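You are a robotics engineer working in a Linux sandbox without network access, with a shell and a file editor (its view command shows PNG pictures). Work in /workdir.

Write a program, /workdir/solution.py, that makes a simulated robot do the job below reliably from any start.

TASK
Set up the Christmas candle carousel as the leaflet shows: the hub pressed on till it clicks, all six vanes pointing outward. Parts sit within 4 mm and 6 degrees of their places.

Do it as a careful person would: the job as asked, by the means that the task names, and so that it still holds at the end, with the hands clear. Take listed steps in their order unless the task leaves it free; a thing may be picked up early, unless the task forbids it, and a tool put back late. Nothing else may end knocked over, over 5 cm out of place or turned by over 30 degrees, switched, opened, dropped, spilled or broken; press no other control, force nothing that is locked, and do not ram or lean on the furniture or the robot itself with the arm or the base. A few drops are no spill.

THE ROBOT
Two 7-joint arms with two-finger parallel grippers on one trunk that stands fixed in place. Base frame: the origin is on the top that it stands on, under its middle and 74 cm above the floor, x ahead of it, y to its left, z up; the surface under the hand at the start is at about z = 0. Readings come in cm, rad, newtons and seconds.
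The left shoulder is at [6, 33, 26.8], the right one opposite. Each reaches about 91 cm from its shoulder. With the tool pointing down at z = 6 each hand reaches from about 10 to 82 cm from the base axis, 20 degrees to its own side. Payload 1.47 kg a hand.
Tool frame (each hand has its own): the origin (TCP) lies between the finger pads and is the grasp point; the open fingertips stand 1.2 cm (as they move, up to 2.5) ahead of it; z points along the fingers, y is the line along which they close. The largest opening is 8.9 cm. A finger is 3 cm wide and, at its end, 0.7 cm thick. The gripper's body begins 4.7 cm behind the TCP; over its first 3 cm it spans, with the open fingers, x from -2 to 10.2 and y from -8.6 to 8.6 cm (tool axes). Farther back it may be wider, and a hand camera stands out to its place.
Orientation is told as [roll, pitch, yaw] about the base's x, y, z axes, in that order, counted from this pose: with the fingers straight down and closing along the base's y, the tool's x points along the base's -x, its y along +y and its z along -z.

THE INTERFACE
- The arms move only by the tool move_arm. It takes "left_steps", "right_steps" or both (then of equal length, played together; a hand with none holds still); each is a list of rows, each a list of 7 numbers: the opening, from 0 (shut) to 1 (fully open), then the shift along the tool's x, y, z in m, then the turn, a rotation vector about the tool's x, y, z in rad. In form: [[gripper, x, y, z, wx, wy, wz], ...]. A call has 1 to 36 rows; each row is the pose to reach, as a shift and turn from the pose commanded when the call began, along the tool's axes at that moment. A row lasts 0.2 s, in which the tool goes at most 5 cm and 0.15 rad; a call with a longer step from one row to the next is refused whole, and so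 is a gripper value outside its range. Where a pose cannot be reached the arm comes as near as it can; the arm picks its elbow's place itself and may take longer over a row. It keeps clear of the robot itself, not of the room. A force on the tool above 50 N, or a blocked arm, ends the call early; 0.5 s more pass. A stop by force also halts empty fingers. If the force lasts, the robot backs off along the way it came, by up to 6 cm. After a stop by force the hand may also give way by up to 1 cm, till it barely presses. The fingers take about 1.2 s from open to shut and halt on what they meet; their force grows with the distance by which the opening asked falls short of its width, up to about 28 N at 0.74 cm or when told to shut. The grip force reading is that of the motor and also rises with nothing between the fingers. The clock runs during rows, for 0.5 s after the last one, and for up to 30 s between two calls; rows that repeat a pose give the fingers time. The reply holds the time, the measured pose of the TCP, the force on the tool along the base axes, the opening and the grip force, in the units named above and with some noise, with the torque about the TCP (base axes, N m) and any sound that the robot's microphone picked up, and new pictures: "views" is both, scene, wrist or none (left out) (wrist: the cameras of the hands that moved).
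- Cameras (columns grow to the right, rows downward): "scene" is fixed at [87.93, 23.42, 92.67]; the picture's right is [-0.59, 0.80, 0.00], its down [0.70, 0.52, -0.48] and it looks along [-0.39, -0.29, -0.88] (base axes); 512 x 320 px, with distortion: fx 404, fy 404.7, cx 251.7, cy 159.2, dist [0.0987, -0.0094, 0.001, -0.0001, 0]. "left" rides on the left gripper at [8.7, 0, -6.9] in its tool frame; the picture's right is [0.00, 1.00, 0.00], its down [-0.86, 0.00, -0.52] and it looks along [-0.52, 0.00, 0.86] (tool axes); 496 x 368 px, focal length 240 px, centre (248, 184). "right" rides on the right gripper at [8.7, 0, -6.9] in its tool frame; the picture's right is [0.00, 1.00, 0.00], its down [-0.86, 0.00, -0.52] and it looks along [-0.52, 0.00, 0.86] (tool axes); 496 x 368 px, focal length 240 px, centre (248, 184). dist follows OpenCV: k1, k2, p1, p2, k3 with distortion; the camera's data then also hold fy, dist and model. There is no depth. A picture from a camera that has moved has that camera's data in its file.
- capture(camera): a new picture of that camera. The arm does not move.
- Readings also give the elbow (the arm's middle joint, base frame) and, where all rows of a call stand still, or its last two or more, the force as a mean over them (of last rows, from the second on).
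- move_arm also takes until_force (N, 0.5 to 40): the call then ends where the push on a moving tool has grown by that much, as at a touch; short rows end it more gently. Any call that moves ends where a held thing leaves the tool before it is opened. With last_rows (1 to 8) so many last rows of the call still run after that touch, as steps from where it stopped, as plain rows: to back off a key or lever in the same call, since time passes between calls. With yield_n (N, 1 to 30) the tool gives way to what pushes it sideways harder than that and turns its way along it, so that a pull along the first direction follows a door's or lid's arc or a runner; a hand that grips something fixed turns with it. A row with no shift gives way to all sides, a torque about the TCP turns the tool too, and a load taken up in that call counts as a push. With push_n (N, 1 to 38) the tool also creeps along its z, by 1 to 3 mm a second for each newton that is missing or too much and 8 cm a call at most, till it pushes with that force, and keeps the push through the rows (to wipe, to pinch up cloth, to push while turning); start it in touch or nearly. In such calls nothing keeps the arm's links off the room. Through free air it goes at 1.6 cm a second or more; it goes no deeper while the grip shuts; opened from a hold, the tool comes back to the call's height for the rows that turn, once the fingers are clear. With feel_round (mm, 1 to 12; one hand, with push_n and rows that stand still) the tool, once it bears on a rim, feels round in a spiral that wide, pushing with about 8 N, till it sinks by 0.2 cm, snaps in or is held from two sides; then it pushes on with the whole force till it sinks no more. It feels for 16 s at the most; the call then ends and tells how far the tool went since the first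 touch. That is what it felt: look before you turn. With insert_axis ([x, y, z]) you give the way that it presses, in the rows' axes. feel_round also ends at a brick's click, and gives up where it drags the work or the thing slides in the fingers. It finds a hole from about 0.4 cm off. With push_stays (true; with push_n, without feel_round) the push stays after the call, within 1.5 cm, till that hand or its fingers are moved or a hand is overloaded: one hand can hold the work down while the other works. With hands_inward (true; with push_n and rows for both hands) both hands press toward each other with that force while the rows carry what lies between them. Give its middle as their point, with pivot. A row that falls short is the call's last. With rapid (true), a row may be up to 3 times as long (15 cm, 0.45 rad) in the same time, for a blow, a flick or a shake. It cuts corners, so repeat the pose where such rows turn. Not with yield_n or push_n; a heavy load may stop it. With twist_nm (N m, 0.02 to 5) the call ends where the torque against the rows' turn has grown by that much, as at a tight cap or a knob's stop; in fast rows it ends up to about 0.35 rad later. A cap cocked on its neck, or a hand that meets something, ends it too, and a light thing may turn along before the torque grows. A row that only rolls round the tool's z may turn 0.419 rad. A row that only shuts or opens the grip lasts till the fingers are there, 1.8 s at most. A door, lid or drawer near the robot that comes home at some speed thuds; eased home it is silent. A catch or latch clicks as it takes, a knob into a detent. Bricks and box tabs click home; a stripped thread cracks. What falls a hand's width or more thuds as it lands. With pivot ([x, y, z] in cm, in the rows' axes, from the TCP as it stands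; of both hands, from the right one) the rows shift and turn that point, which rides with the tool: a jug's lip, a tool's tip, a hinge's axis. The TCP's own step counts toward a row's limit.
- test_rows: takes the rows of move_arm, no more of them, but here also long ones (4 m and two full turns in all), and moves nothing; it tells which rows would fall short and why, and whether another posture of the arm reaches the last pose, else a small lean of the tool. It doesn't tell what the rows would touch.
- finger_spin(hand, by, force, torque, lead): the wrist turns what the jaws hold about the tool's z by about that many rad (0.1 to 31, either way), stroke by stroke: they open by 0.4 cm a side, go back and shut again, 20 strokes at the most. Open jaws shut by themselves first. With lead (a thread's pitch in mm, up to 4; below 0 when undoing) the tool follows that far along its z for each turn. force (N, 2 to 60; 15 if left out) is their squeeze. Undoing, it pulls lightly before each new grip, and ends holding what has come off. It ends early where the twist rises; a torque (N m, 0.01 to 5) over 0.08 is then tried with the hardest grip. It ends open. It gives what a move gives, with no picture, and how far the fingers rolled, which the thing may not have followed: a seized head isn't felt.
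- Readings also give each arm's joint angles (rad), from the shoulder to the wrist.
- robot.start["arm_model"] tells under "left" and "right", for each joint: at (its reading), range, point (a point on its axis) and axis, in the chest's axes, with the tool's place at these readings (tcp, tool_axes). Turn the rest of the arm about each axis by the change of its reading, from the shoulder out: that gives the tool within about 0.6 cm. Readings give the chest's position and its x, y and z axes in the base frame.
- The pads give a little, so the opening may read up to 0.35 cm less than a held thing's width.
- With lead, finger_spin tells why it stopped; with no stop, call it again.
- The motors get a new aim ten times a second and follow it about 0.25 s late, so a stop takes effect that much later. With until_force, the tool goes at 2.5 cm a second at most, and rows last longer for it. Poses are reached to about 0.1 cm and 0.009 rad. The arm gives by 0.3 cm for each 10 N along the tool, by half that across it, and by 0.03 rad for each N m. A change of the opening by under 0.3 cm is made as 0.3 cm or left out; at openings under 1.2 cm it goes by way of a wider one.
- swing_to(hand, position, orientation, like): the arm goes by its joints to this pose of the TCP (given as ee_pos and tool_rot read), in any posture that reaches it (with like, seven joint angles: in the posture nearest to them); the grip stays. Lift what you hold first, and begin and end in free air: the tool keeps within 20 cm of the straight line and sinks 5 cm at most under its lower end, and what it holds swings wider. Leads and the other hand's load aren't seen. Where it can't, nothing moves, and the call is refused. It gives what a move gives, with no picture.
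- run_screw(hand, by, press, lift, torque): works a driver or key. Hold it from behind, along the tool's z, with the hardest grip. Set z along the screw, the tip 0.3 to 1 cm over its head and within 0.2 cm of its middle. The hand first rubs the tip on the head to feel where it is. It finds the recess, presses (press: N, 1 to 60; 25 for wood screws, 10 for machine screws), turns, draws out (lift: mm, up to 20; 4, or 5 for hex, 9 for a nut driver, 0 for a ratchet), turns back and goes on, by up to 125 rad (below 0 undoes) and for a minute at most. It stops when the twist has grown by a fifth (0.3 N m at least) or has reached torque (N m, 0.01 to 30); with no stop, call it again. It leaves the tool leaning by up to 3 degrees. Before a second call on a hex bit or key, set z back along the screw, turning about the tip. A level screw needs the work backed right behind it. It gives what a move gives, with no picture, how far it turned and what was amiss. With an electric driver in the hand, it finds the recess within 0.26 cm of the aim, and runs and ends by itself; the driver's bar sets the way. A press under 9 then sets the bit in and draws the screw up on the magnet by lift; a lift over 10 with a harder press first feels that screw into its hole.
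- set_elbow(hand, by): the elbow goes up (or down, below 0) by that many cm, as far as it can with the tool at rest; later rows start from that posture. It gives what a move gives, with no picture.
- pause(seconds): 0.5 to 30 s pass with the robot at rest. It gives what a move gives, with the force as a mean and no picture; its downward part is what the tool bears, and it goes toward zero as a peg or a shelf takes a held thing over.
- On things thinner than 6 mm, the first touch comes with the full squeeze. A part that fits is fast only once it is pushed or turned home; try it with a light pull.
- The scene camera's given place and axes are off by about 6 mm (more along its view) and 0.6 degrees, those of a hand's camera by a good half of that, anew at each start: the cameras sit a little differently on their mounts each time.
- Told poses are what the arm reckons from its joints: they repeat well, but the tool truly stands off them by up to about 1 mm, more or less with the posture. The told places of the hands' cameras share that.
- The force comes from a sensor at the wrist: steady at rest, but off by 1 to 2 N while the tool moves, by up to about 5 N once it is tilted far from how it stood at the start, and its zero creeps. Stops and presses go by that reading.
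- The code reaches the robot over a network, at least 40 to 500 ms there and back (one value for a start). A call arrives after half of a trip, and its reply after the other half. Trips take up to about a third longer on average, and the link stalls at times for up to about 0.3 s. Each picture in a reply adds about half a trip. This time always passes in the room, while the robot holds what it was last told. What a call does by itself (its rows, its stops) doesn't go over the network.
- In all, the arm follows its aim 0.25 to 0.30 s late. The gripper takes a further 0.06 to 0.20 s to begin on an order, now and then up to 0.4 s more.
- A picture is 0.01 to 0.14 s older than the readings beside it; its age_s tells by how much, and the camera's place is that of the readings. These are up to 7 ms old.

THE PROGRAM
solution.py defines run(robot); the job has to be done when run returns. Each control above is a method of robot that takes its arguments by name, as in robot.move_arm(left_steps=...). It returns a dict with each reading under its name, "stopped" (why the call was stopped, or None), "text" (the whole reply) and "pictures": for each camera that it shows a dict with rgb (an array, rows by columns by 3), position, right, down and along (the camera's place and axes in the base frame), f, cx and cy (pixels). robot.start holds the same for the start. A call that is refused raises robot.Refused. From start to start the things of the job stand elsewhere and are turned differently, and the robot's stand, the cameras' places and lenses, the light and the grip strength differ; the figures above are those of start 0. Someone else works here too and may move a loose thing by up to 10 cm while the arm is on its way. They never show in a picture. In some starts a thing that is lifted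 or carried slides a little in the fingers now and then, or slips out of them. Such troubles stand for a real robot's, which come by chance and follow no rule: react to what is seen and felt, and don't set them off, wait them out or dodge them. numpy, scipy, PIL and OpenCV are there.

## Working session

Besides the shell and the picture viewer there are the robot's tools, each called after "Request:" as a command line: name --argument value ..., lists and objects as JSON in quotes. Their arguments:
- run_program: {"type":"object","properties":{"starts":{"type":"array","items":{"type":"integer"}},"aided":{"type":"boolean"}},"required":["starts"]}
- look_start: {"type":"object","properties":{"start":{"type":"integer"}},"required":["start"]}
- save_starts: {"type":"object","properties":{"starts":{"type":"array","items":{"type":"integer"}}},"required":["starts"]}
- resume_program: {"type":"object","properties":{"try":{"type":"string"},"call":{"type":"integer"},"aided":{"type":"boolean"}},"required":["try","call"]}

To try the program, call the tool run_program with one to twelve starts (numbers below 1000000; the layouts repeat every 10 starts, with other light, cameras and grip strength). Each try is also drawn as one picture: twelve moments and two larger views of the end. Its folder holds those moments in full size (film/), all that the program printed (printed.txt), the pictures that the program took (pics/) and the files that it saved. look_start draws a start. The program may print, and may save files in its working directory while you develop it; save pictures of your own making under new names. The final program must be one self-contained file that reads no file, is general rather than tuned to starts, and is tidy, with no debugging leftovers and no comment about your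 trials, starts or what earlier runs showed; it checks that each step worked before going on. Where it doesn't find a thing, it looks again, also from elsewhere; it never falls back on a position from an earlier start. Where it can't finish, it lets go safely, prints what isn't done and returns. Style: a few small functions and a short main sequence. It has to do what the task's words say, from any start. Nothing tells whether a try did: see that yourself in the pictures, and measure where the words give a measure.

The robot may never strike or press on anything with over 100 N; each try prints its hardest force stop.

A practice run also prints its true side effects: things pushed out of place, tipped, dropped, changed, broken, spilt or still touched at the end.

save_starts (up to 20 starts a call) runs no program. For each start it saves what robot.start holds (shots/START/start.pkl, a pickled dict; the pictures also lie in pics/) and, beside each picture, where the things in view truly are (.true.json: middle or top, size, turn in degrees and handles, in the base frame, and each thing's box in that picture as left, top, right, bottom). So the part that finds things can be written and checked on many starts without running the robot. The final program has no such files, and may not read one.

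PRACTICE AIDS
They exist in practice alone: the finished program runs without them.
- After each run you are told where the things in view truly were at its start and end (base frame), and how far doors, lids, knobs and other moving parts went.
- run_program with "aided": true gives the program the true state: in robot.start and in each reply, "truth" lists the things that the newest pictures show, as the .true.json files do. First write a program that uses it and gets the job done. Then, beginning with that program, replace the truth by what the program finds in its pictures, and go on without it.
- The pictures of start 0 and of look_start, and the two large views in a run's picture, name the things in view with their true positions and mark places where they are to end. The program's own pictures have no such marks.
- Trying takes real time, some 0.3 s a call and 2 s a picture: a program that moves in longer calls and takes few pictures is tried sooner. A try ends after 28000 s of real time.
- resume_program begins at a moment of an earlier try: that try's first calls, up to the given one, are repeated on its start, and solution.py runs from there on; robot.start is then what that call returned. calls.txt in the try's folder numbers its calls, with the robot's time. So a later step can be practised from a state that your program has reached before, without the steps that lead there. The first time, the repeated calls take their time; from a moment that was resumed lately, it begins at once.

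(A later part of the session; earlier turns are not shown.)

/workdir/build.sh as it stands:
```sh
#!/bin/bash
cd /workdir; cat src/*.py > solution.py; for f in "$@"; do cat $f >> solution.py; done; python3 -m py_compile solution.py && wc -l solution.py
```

Request:
run_program --starts '[3,0,4,9,2,1]' --aided true

```text
start 3: the program ran to its end; ended at 408 s after 154 calls; force stops 0; side effects: none; picture: runs/027_start3/film.png
truly, at the start (base frame, cm): white turntable middle [39.3, 21.7, 10.0], turned 90.0 degrees; wooden fir tree middle [53.8, 4.5, 4.3], turned 90.0 degrees; wooden fir tree middle [53.8, 11.5, 4.3], turned 90.0 degrees; turned pillar middle [36.8, 4.5, 8.7], turned 90.0 degrees; turned pillar middle [36.8, 11.0, 8.7], turned 90.0 degrees; red cross beam middle [60.8, 15.5, 1.7], turned 90.0 degrees; short ivory candle middle [45.3, 3.0, 4.6], turned 90.0 degrees; short ivory candle middle [46.5, 7.5, 4.6], turned 90.0 degrees; short ivory candle middle [45.3, 12.0, 4.6], turned 90.0 degrees; short ivory candle middle [46.5, 16.5, 4.6], turned 90.0 degrees; wooden vane middle [58.3, -35.1, 4.0], turned -90.0 degrees; wooden vane middle [48.3, -35.1, 4.0], turned -90.0 degrees; wooden vane middle [38.3, -35.1, 4.0], turned -90.0 degrees; wooden vane middle [58.3, -48.1, 4.0], turned -90.0 degrees; wooden vane middle [48.3, -48.1, 4.0], turned -90.0 degrees; wooden vane middle [38.3, -48.1, 4.0], turned -90.0 degrees
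truly, at the end (base frame, cm): white turntable middle [46.8, -13.5, 11.9], turned 92.0 degrees; wooden fir tree middle [50.3, -13.4, 8.4], turned -180.0 degrees; wooden fir tree middle [43.2, -13.6, 8.4], turned -180.0 degrees; turned pillar middle [46.8, -21.0, 10.4], turned 60.0 degrees; turned pillar middle [46.8, -6.0, 10.4], turned 120.0 degrees; red cross beam middle [46.7, -13.5, 16.9], turned 90.0 degrees; short ivory candle middle [45.3, 3.0, 4.6], turned 90.0 degrees; short ivory candle middle [46.5, 7.5, 4.6], turned 90.0 degrees; short ivory candle middle [45.3, 12.0, 4.6], turned 90.0 degrees; short ivory candle middle [46.5, 16.5, 4.6], turned 90.0 degrees; wooden vane middle [58.3, -35.1, 4.0], turned -90.0 degrees; wooden vane middle [48.3, -35.1, 4.0], turned -90.0 degrees; wooden vane middle [38.3, -35.1, 4.0], turned -90.0 degrees; wooden vane middle [58.3, -48.1, 4.0], turned -90.0 degrees; wooden vane middle [48.3, -48.1, 4.0], turned -90.0 degrees; wooden vane middle [38.3, -48.1, 4.0], turned -90.0 degrees
#124 Trying (test): beam laid at [58.   7.2  1. ]
#130 Trying again: the fingers met something beside the beam
#153 Not finished: TEST ends here. Still to be fitted: 4 x candle, 1 x hub, 6 x vane.
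#154 cpu 60.069515755

start 0: the program ran to its end; ended at 341 s after 117 calls; force stops 0; side effects: none; picture: runs/027_start0/film.png
truly, at the start (base frame, cm): white turntable middle [39.3, 21.7, 10.0], turned 90.0 degrees; wooden fir tree middle [53.8, 4.5, 4.3], turned 90.0 degrees; wooden fir tree middle [53.8, 11.5, 4.3], turned 90.0 degrees; turned pillar middle [36.8, 4.5, 8.7], turned 90.0 degrees; turned pillar middle [36.8, 11.0, 8.7], turned 90.0 degrees; red cross beam middle [60.8, 15.5, 1.7], turned 90.0 degrees; short ivory candle middle [45.3, 3.0, 4.6], turned 90.0 degrees; short ivory candle middle [46.5, 7.5, 4.6], turned 90.0 degrees; short ivory candle middle [45.3, 12.0, 4.6], turned 90.0 degrees; short ivory candle middle [46.5, 16.5, 4.6], turned 90.0 degrees; wooden vane middle [58.3, -35.1, 4.0], turned -90.0 degrees; wooden vane middle [48.3, -35.1, 4.0], turned -90.0 degrees; wooden vane middle [38.3, -35.1, 4.0], turned -90.0 degrees; wooden vane middle [58.3, -48.1, 4.0], turned -90.0 degrees; wooden vane middle [48.3, -48.1, 4.0], turned -90.0 degrees; wooden vane middle [38.3, -48.1, 4.0], turned -90.0 degrees
truly, at the end (base frame, cm): white turntable middle [46.8, -13.5, 11.9], turned 91.0 degrees; wooden fir tree middle [50.4, -13.5, 8.4], turned -179.0 degrees; wooden fir tree middle [43.3, -13.6, 8.4], turned -179.0 degrees; turned pillar middle [46.8, -21.0, 10.4], turned 60.0 degrees; turned pillar middle [46.8, -6.0, 10.4], turned 120.0 degrees; red cross beam middle [61.9, 10.8, 1.7], turned 90.0 degrees; short ivory candle middle [45.3, 3.0, 4.6], turned 90.0 degrees; short ivory candle middle [46.5, 7.5, 4.6], turned 90.0 degrees; short ivory candle middle [45.3, 12.0, 4.6], turned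 90.0 degrees; short ivory candle middle [46.5, 16.5, 4.6], turned 90.0 degrees; wooden vane middle [58.3, -35.1, 4.0], turned -90.0 degrees; wooden vane middle [48.3, -35.1, 4.0], turned -90.0 degrees; wooden vane middle [38.3, -35.1, 4.0], turned -90.0 degrees; wooden vane middle [58.3, -48.1, 4.0], turned -90.0 degrees; wooden vane middle [48.3, -48.1, 4.0], turned -90.0 degrees; wooden vane middle [38.3, -48.1, 4.0], turned -90.0 degrees
#116 Not finished: the beam is not seen where it was. Still to be fitted: 1 x beam, 4 x candle, 1 x hub, 6 x vane.
#117 cpu 54.929927928

start 4: the program ran to its end; ended at 526 s after 187 calls; force stops 0; side effects: none; picture: runs/027_start4/film.png
truly, at the start (base frame, cm): white turntable middle [39.3, 21.7, 10.0], turned 90.0 degrees; wooden fir tree middle [53.8, 4.5, 4.3], turned 90.0 degrees; wooden fir tree middle [53.8, 11.5, 4.3], turned 90.0 degrees; turned pillar middle [36.8, 4.5, 8.7], turned 90.0 degrees; turned pillar middle [36.8, 11.0, 8.7], turned 90.0 degrees; red cross beam middle [60.8, 15.5, 1.7], turned 90.0 degrees; short ivory candle middle [45.3, 3.0, 4.6], turned 90.0 degrees; short ivory candle middle [46.5, 7.5, 4.6], turned 90.0 degrees; short ivory candle middle [45.3, 12.0, 4.6], turned 90.0 degrees; short ivory candle middle [46.5, 16.5, 4.6], turned 90.0 degrees; wooden vane middle [58.3, -35.1, 4.0], turned -90.0 degrees; wooden vane middle [48.3, -35.1, 4.0], turned -90.0 degrees; wooden vane middle [38.3, -35.1, 4.0], turned -90.0 degrees; wooden vane middle [58.3, -48.1, 4.0], turned -90.0 degrees; wooden vane middle [48.3, -48.1, 4.0], turned -90.0 degrees; wooden vane middle [38.3, -48.1, 4.0], turned -90.0 degrees
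truly, at the end (base frame, cm): white turntable middle [46.7, -13.5, 11.9], turned 88.0 degrees; wooden fir tree middle [50.3, -13.7, 8.4], turned 178.0 degrees; wooden fir tree middle [43.1, -13.4, 8.4], turned -170.0 degrees; turned pillar middle [46.8, -21.0, 10.4], turned 60.0 degrees; turned pillar middle [46.8, -6.0, 10.4], turned 120.0 degrees; red cross beam middle [46.8, -13.6, 16.9], turned 90.0 degrees; short ivory candle middle [45.3, 3.0, 4.6], turned 90.0 degrees; short ivory candle middle [46.5, 7.5, 4.6], turned 90.0 degrees; short ivory candle middle [45.3, 12.0, 4.6], turned 90.0 degrees; short ivory candle middle [46.5, 16.5, 4.6], turned 90.0 degrees; wooden vane middle [58.3, -35.1, 4.0], turned -90.0 degrees; wooden vane middle [48.3, -35.1, 4.0], turned -90.0 degrees; wooden vane middle [38.3, -35.1, 4.0], turned -90.0 degrees; wooden vane middle [58.3, -48.1, 4.0], turned -90.0 degrees; wooden vane middle [48.3, -48.1, 4.0], turned -90.0 degrees; wooden vane middle [38.3, -48.1, 4.0], turned -90.0 degrees
#132 Trying (test): beam laid at [57.8  7.3  1. ]
#138 Trying again: the fingers met something beside the beam
#150 Trying again: the fingers met something beside the beam
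#186 Not finished: TEST ends here. Still to be fitted: 4 x candle, 1 x hub, 6 x vane.
#187 cpu 68.605460211

start 9: the program ran to its end; ended at 493 s after 190 calls; force stops 0; side effects: none; picture: runs/027_start9/film.png
truly, at the start (base frame, cm): white turntable middle [44.3, 21.7, 10.0], turned 90.0 degrees; wooden fir tree middle [58.8, 4.5, 4.3], turned 90.0 degrees; wooden fir tree middle [58.8, 11.5, 4.3], turned 90.0 degrees; turned pillar middle [41.8, 4.5, 8.7], turned 90.0 degrees; turned pillar middle [41.8, 11.0, 8.7], turned 90.0 degrees; red cross beam middle [65.8, 15.5, 1.7], turned 90.0 degrees; short ivory candle middle [50.3, 3.0, 4.6], turned 90.0 degrees; short ivory candle middle [51.5, 7.5, 4.6], turned 90.0 degrees; short ivory candle middle [50.3, 12.0, 4.6], turned 90.0 degrees; short ivory candle middle [51.5, 16.5, 4.6], turned 90.0 degrees; wooden vane middle [63.3, -35.1, 4.0], turned -90.0 degrees; wooden vane middle [53.3, -35.1, 4.0], turned -90.0 degrees; wooden vane middle [43.3, -35.1, 4.0], turned -90.0 degrees; wooden vane middle [63.3, -48.1, 4.0], turned -90.0 degrees; wooden vane middle [53.3, -48.1, 4.0], turned -90.0 degrees; wooden vane middle [43.3, -48.1, 4.0], turned -90.0 degrees
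truly, at the end (base frame, cm): white turntable middle [51.9, -13.5, 11.9], turned 91.0 degrees; wooden fir tree middle [55.4, -13.5, 8.4], turned -179.0 degrees; wooden fir tree middle [48.3, -13.6, 8.4], turned -180.0 degrees; turned pillar middle [51.8, -21.0, 10.4], turned -30.0 degrees; turned pillar middle [51.9, -6.0, 10.4], turned 120.0 degrees; red cross beam middle [51.9, -13.6, 16.9], turned 90.0 degrees; short ivory candle middle [50.3, 3.0, 4.6], turned 90.0 degrees; short ivory candle middle [51.5, 7.5, 4.6], turned 90.0 degrees; short ivory candle middle [50.3, 12.0, 4.6], turned 90.0 degrees; short ivory candle middle [51.5, 16.5, 4.6], turned 90.0 degrees; wooden vane middle [63.3, -35.1, 4.0], turned -90.0 degrees; wooden vane middle [53.3, -35.1, 4.0], turned -90.0 degrees; wooden vane middle [43.3, -35.1, 4.0], turned -90.0 degrees; wooden vane middle [63.3, -48.1, 4.0], turned -90.0 degrees; wooden vane middle [53.3, -48.1, 4.0], turned -90.0 degrees; wooden vane middle [43.3, -48.1, 4.0], turned -90.0 degrees
#134 Trying (test): beam laid at [62.7  7.7  1. ]
#140 Trying again: the fingers met something beside the beam
#153 Trying again: the fingers met something beside the beam
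#189 Not finished: TEST ends here. Still to be fitted: 4 x candle, 1 x hub, 6 x vane.
#190 cpu 65.356314185

start 2: the program ran to its end; ended at 472 s after 174 calls; force stops 0; side effects: none; picture: runs/027_start2/film.png
truly, at the start (base frame, cm): white turntable middle [39.3, 21.7, 10.0], turned 90.0 degrees; wooden fir tree middle [53.8, 4.5, 4.3], turned 90.0 degrees; wooden fir tree middle [53.8, 11.5, 4.3], turned 90.0 degrees; turned pillar middle [36.8, 4.5, 8.7], turned 90.0 degrees; turned pillar middle [36.8, 11.0, 8.7], turned 90.0 degrees; red cross beam middle [60.8, 15.5, 1.7], turned 90.0 degrees; short ivory candle middle [45.3, 3.0, 4.6], turned 90.0 degrees; short ivory candle middle [46.5, 7.5, 4.6], turned 90.0 degrees; short ivory candle middle [45.3, 12.0, 4.6], turned 90.0 degrees; short ivory candle middle [46.5, 16.5, 4.6], turned 90.0 degrees; wooden vane middle [58.3, -35.1, 4.0], turned -90.0 degrees; wooden vane middle [48.3, -35.1, 4.0], turned -90.0 degrees; wooden vane middle [38.3, -35.1, 4.0], turned -90.0 degrees; wooden vane middle [58.3, -48.1, 4.0], turned -90.0 degrees; wooden vane middle [48.3, -48.1, 4.0], turned -90.0 degrees; wooden vane middle [38.3, -48.1, 4.0], turned -90.0 degrees
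truly, at the end (base frame, cm): white turntable middle [46.8, -13.5, 11.9], turned 91.0 degrees; wooden fir tree middle [50.4, -13.5, 8.4], turned 180.0 degrees; wooden fir tree middle [43.2, -13.6, 8.4], turned -179.0 degrees; turned pillar middle [46.8, -21.0, 10.4], turned 60.0 degrees; turned pillar middle [46.8, -6.0, 10.4], turned 120.0 degrees; red cross beam middle [46.8, -13.5, 16.9], turned 90.0 degrees; short ivory candle middle [45.3, 3.0, 4.6], turned 90.0 degrees; short ivory candle middle [46.5, 7.5, 4.6], turned 90.0 degrees; short ivory candle middle [45.3, 12.0, 4.6], turned 90.0 degrees; short ivory candle middle [46.5, 16.5, 4.6], turned 90.0 degrees; wooden vane middle [58.3, -35.1, 4.0], turned -90.0 degrees; wooden vane middle [48.3, -35.1, 4.0], turned -90.0 degrees; wooden vane middle [38.3, -35.1, 4.0], turned -90.0 degrees; wooden vane middle [58.3, -48.1, 4.0], turned -90.0 degrees; wooden vane middle [48.3, -48.1, 4.0], turned -90.0 degrees; wooden vane middle [38.3, -48.1, 4.0], turned -90.0 degrees
#145 Trying (test): beam laid at [58.3  7.2  1. ]
#151 Trying again: the fingers met something beside the beam
#173 Not finished: TEST ends here. Still to be fitted: 4 x candle, 1 x hub, 6 x vane.
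#174 cpu 63.71555548

start 1: the program ran to its end; ended at 473 s after 190 calls; force stops 0; side effects: none; picture: runs/027_start1/film.png
truly, at the start (base frame, cm): white turntable middle [44.3, 21.7, 10.0], turned 90.0 degrees; wooden fir tree middle [58.8, 4.5, 4.3], turned 90.0 degrees; wooden fir tree middle [58.8, 11.5, 4.3], turned 90.0 degrees; turned pillar middle [41.8, 4.5, 8.7], turned 90.0 degrees; turned pillar middle [41.8, 11.0, 8.7], turned 90.0 degrees; red cross beam middle [65.8, 15.5, 1.7], turned 90.0 degrees; short ivory candle middle [50.3, 3.0, 4.6], turned 90.0 degrees; short ivory candle middle [51.5, 7.5, 4.6], turned 90.0 degrees; short ivory candle middle [50.3, 12.0, 4.6], turned 90.0 degrees; short ivory candle middle [51.5, 16.5, 4.6], turned 90.0 degrees; wooden vane middle [63.3, -35.1, 4.0], turned -90.0 degrees; wooden vane middle [53.3, -35.1, 4.0], turned -90.0 degrees; wooden vane middle [43.3, -35.1, 4.0], turned -90.0 degrees; wooden vane middle [63.3, -48.1, 4.0], turned -90.0 degrees; wooden vane middle [53.3, -48.1, 4.0], turned -90.0 degrees; wooden vane middle [43.3, -48.1, 4.0], turned -90.0 degrees
truly, at the end (base frame, cm): white turntable middle [51.8, -13.5, 11.9], turned 91.0 degrees; wooden fir tree middle [55.4, -13.5, 8.4], turned -179.0 degrees; wooden fir tree middle [48.2, -13.6, 8.4], turned -178.0 degrees; turned pillar middle [51.8, -21.0, 10.4], turned -30.0 degrees; turned pillar middle [51.8, -6.0, 10.4], turned 121.0 degrees; red cross beam middle [51.8, -13.5, 16.9], turned 90.0 degrees; short ivory candle middle [50.3, 3.0, 4.6], turned 90.0 degrees; short ivory candle middle [51.5, 7.5, 4.6], turned 90.0 degrees; short ivory candle middle [50.3, 12.0, 4.6], turned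 90.0 degrees; short ivory candle middle [51.5, 16.5, 4.6], turned 90.0 degrees; wooden vane middle [63.3, -35.1, 4.0], turned -90.0 degrees; wooden vane middle [53.3, -35.1, 4.0], turned -90.0 degrees; wooden vane middle [43.3, -35.1, 4.0], turned -90.0 degrees; wooden vane middle [63.3, -48.1, 4.0], turned -90.0 degrees; wooden vane middle [53.3, -48.1, 4.0], turned -90.0 degrees; wooden vane middle [43.3, -48.1, 4.0], turned -90.0 degrees
#143 Trying (test): beam laid at [63.4  7.9  1. ]
#153 Trying again: stopped in row 6 (left hand): the held thing left the tool; the commanded pose is now the measured one
#167 Trying again: the fingers met something beside the beam
#189 Not finished: TEST ends here. Still to be fitted: 4 x candle, 1 x hub, 6 x vane.
#190 cpu 77.222973519
```

```bash
cd /workdir && for s in 3 4 1; do echo "== $s"; sed -n '/Trying (test)/,$p' runs/027_start$s/dev.txt | grep -E "PICK|Trying|release|inplace|relocated|hold #" | cut -c1-170; done; ls runs/027_start4/pics | tail -22 | tr '\n' ' '
```

```text
== 3
Trying (test): beam laid at [58.   7.2  1. ]
PICK #124 beam left [58.04  7.15  0.99] yaw90.4 tilt[-0.   0.1]
Trying again: the fingers met something beside the beam
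  relocated #138 beam [57.98  7.17  1.  ] yaw90.6 tilt[0. 0.] TRUE-est [0.02 0.03 0.  ] yaw91.0 tilt0
PICK #138 beam left [57.98  7.17  1.  ] yaw90.6 tilt[0. 0.]
  hold #147 [-0.02  0.    0.13] [ 0.2 -0.   0. ] TRUE-est [ 0.05 -0.02  0.01] yaw90.0 tilt0
  release #150 at [ 46.67 -13.53  16.21] yaw90.0 tilt[-0.3  0.1]
  inplace True beam off[ 0.02 -0.03 -0.1 ] [-0.2  0.1  0.1]
== 4
Trying (test): beam laid at [57.8  7.3  1. ]
PICK #132 beam left [57.83  7.26  0.98] yaw89.9 tilt[-0.2  0.1]
Trying again: the fingers met something beside the beam
  relocated #145 beam [57.82  7.33  1.  ] yaw89.8 tilt[0. 0.] TRUE-est [0.08 0.07 0.  ] yaw90.0 tilt0
PICK #145 beam left [57.82  7.33  1.  ] yaw89.8 tilt[0. 0.]
Trying again: the fingers met something beside the beam
  relocated #157 beam [57.81  7.35  1.  ] yaw89.8 tilt[0. 0.] TRUE-est [0.09 0.05 0.  ] yaw90.0 tilt0
PICK #157 beam left [57.81  7.35  1.  ] yaw89.8 tilt[0. 0.]
  release #169 at [60.86 15.52  0.99] yaw90.1 tilt[0. 0.]
PICK #171 beam left [60.86 15.52  0.99] yaw90.1 tilt[0. 0.]
  hold #180 [ 0.   -0.02 -0.07] [ 0.2 -0.   0. ] TRUE-est [-0.02  0.04 -0.09] yaw90.0 tilt0
  release #183 at [ 46.81 -13.53  16.21] yaw90.1 tilt[-0.2 -0.1]
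  inplace True beam off[-0.02 -0.03 -0.09] [-0.2 -0.1  0.1]
== 1
Trying (test): beam laid at [63.4  7.9  1. ]
PICK #143 beam left [63.4   7.91  1.03] yaw90.0 tilt[-0.2 -0.1]
Trying again: stopped in row 6 (left hand): the held thing left the tool; the commanded pose is now the measured one
  release #154 at [60.32  3.99 14.84] yaw90.1 tilt[ 0.  -0.1]
  relocated #162 beam [63.2   7.85  1.  ] yaw90.6 tilt[0. 0.] TRUE-est [-0.1  -0.05  0.  ] yaw90.0 tilt0
PICK #162 beam left [63.2   7.85  1.  ] yaw90.6 tilt[0. 0.]
Trying again: the fingers met something beside the beam
  relocated #174 beam [63.18  7.83  1.  ] yaw90.6 tilt[0. 0.] TRUE-est [-0.08 -0.03  0.  ] yaw90.0 tilt0
PICK #174 beam left [63.18  7.83  1.  ] yaw90.6 tilt[0. 0.]
  hold #183 [-0.02 -0.04  0.08] [ 0.1 -0.2  0. ] TRUE-est [-0.02  0.07 -0.07] yaw90.0 tilt0
  release #186 at [ 51.93 -13.51  16.22] yaw90.1 tilt[-0.1 -0.1]
  inplace True beam off[-0.02 -0.03 -0.05] [-0.  -0.2  0.1]
172_left.json 172_left.png 174_left.json 174_left.png 176_left.json 176_left.png 180_left.json 180_left.png 186_left.json 186_left.png 188_left.json 188_left.png 190_left.json 190_left.png 193_left.json 193_left.png 209_left.json 209_left.png 215_left.json 215_left.png 222_left.json 222_left.png 
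```

View /workdir/runs/027_start4/film.png

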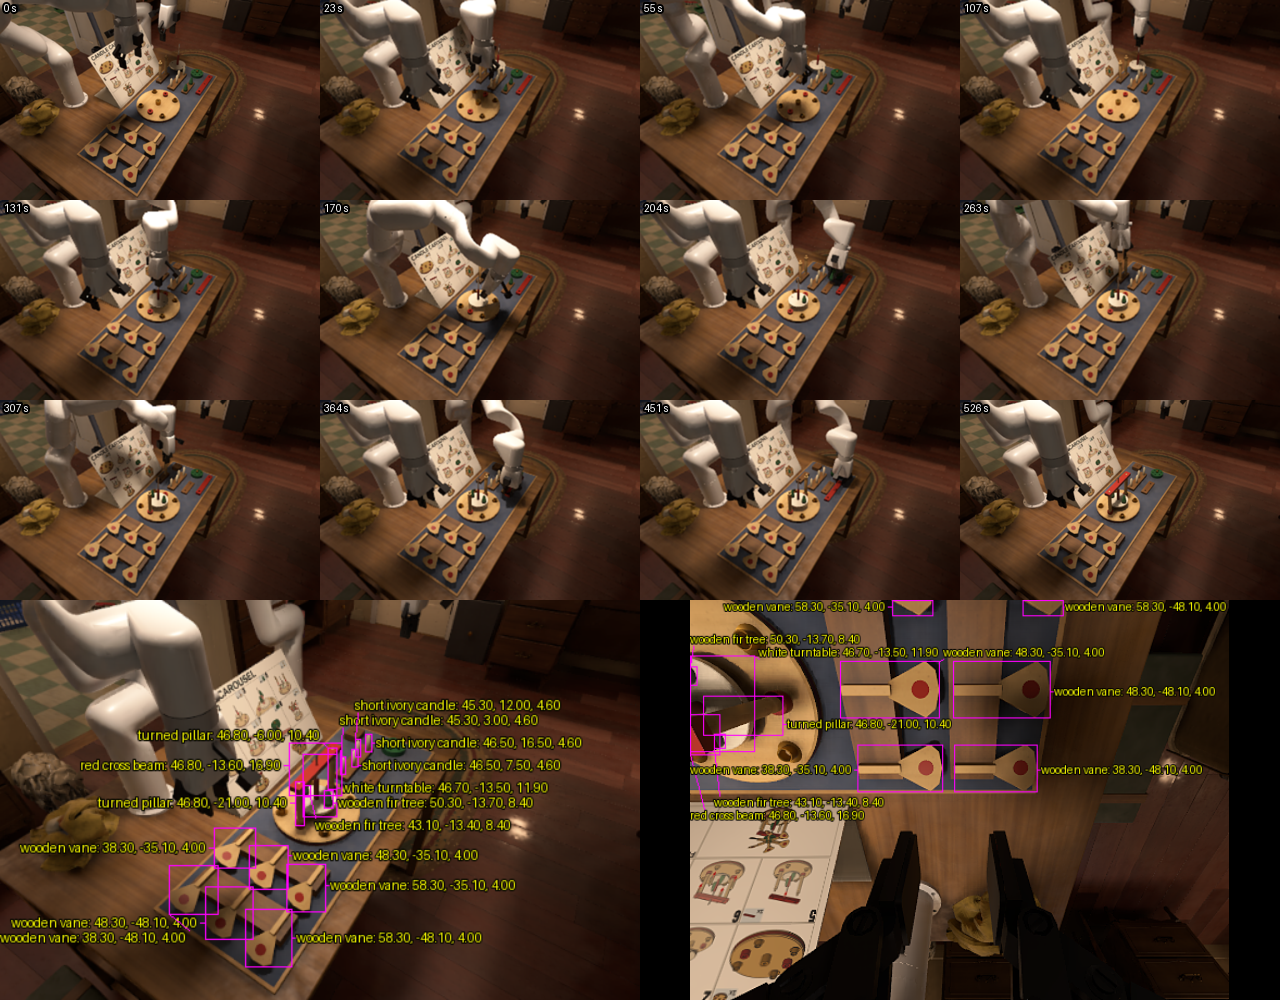

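```bash
cd /workdir && ./build.sh && cp solution.py solution_028.py && rm -rf src_028 && cp -r src src_028 && diff solution.py solution_025.py | wc -l && grep -n -E "truth|open\(|pickle|TEST|test" solution.py; tail -15 solution.py
```

```text
1163 solution.py
41

def run(robot):
    bench = Bench(robot)
    try:
        bench.base = find_base(bench)
        bench.parts = [bench.base]
        survey(bench, [view for arm in bench.arms for view in calibrate(bench, arm)])
        assemble(bench)
        print("The carousel is set up.")
    except Trouble as trouble:
        fitted = [part.shape for part in bench.parts if part.seated]
        lacking = {shape.name: count - fitted.count(shape) for shape, count in KIT.items()}
        missing = [f"{count} x {name}" for name, count in lacking.items() if count]
        print(f"Not finished: {trouble}. Still to be fitted: {', '.join(missing)}.")
    withdraw(bench)
```

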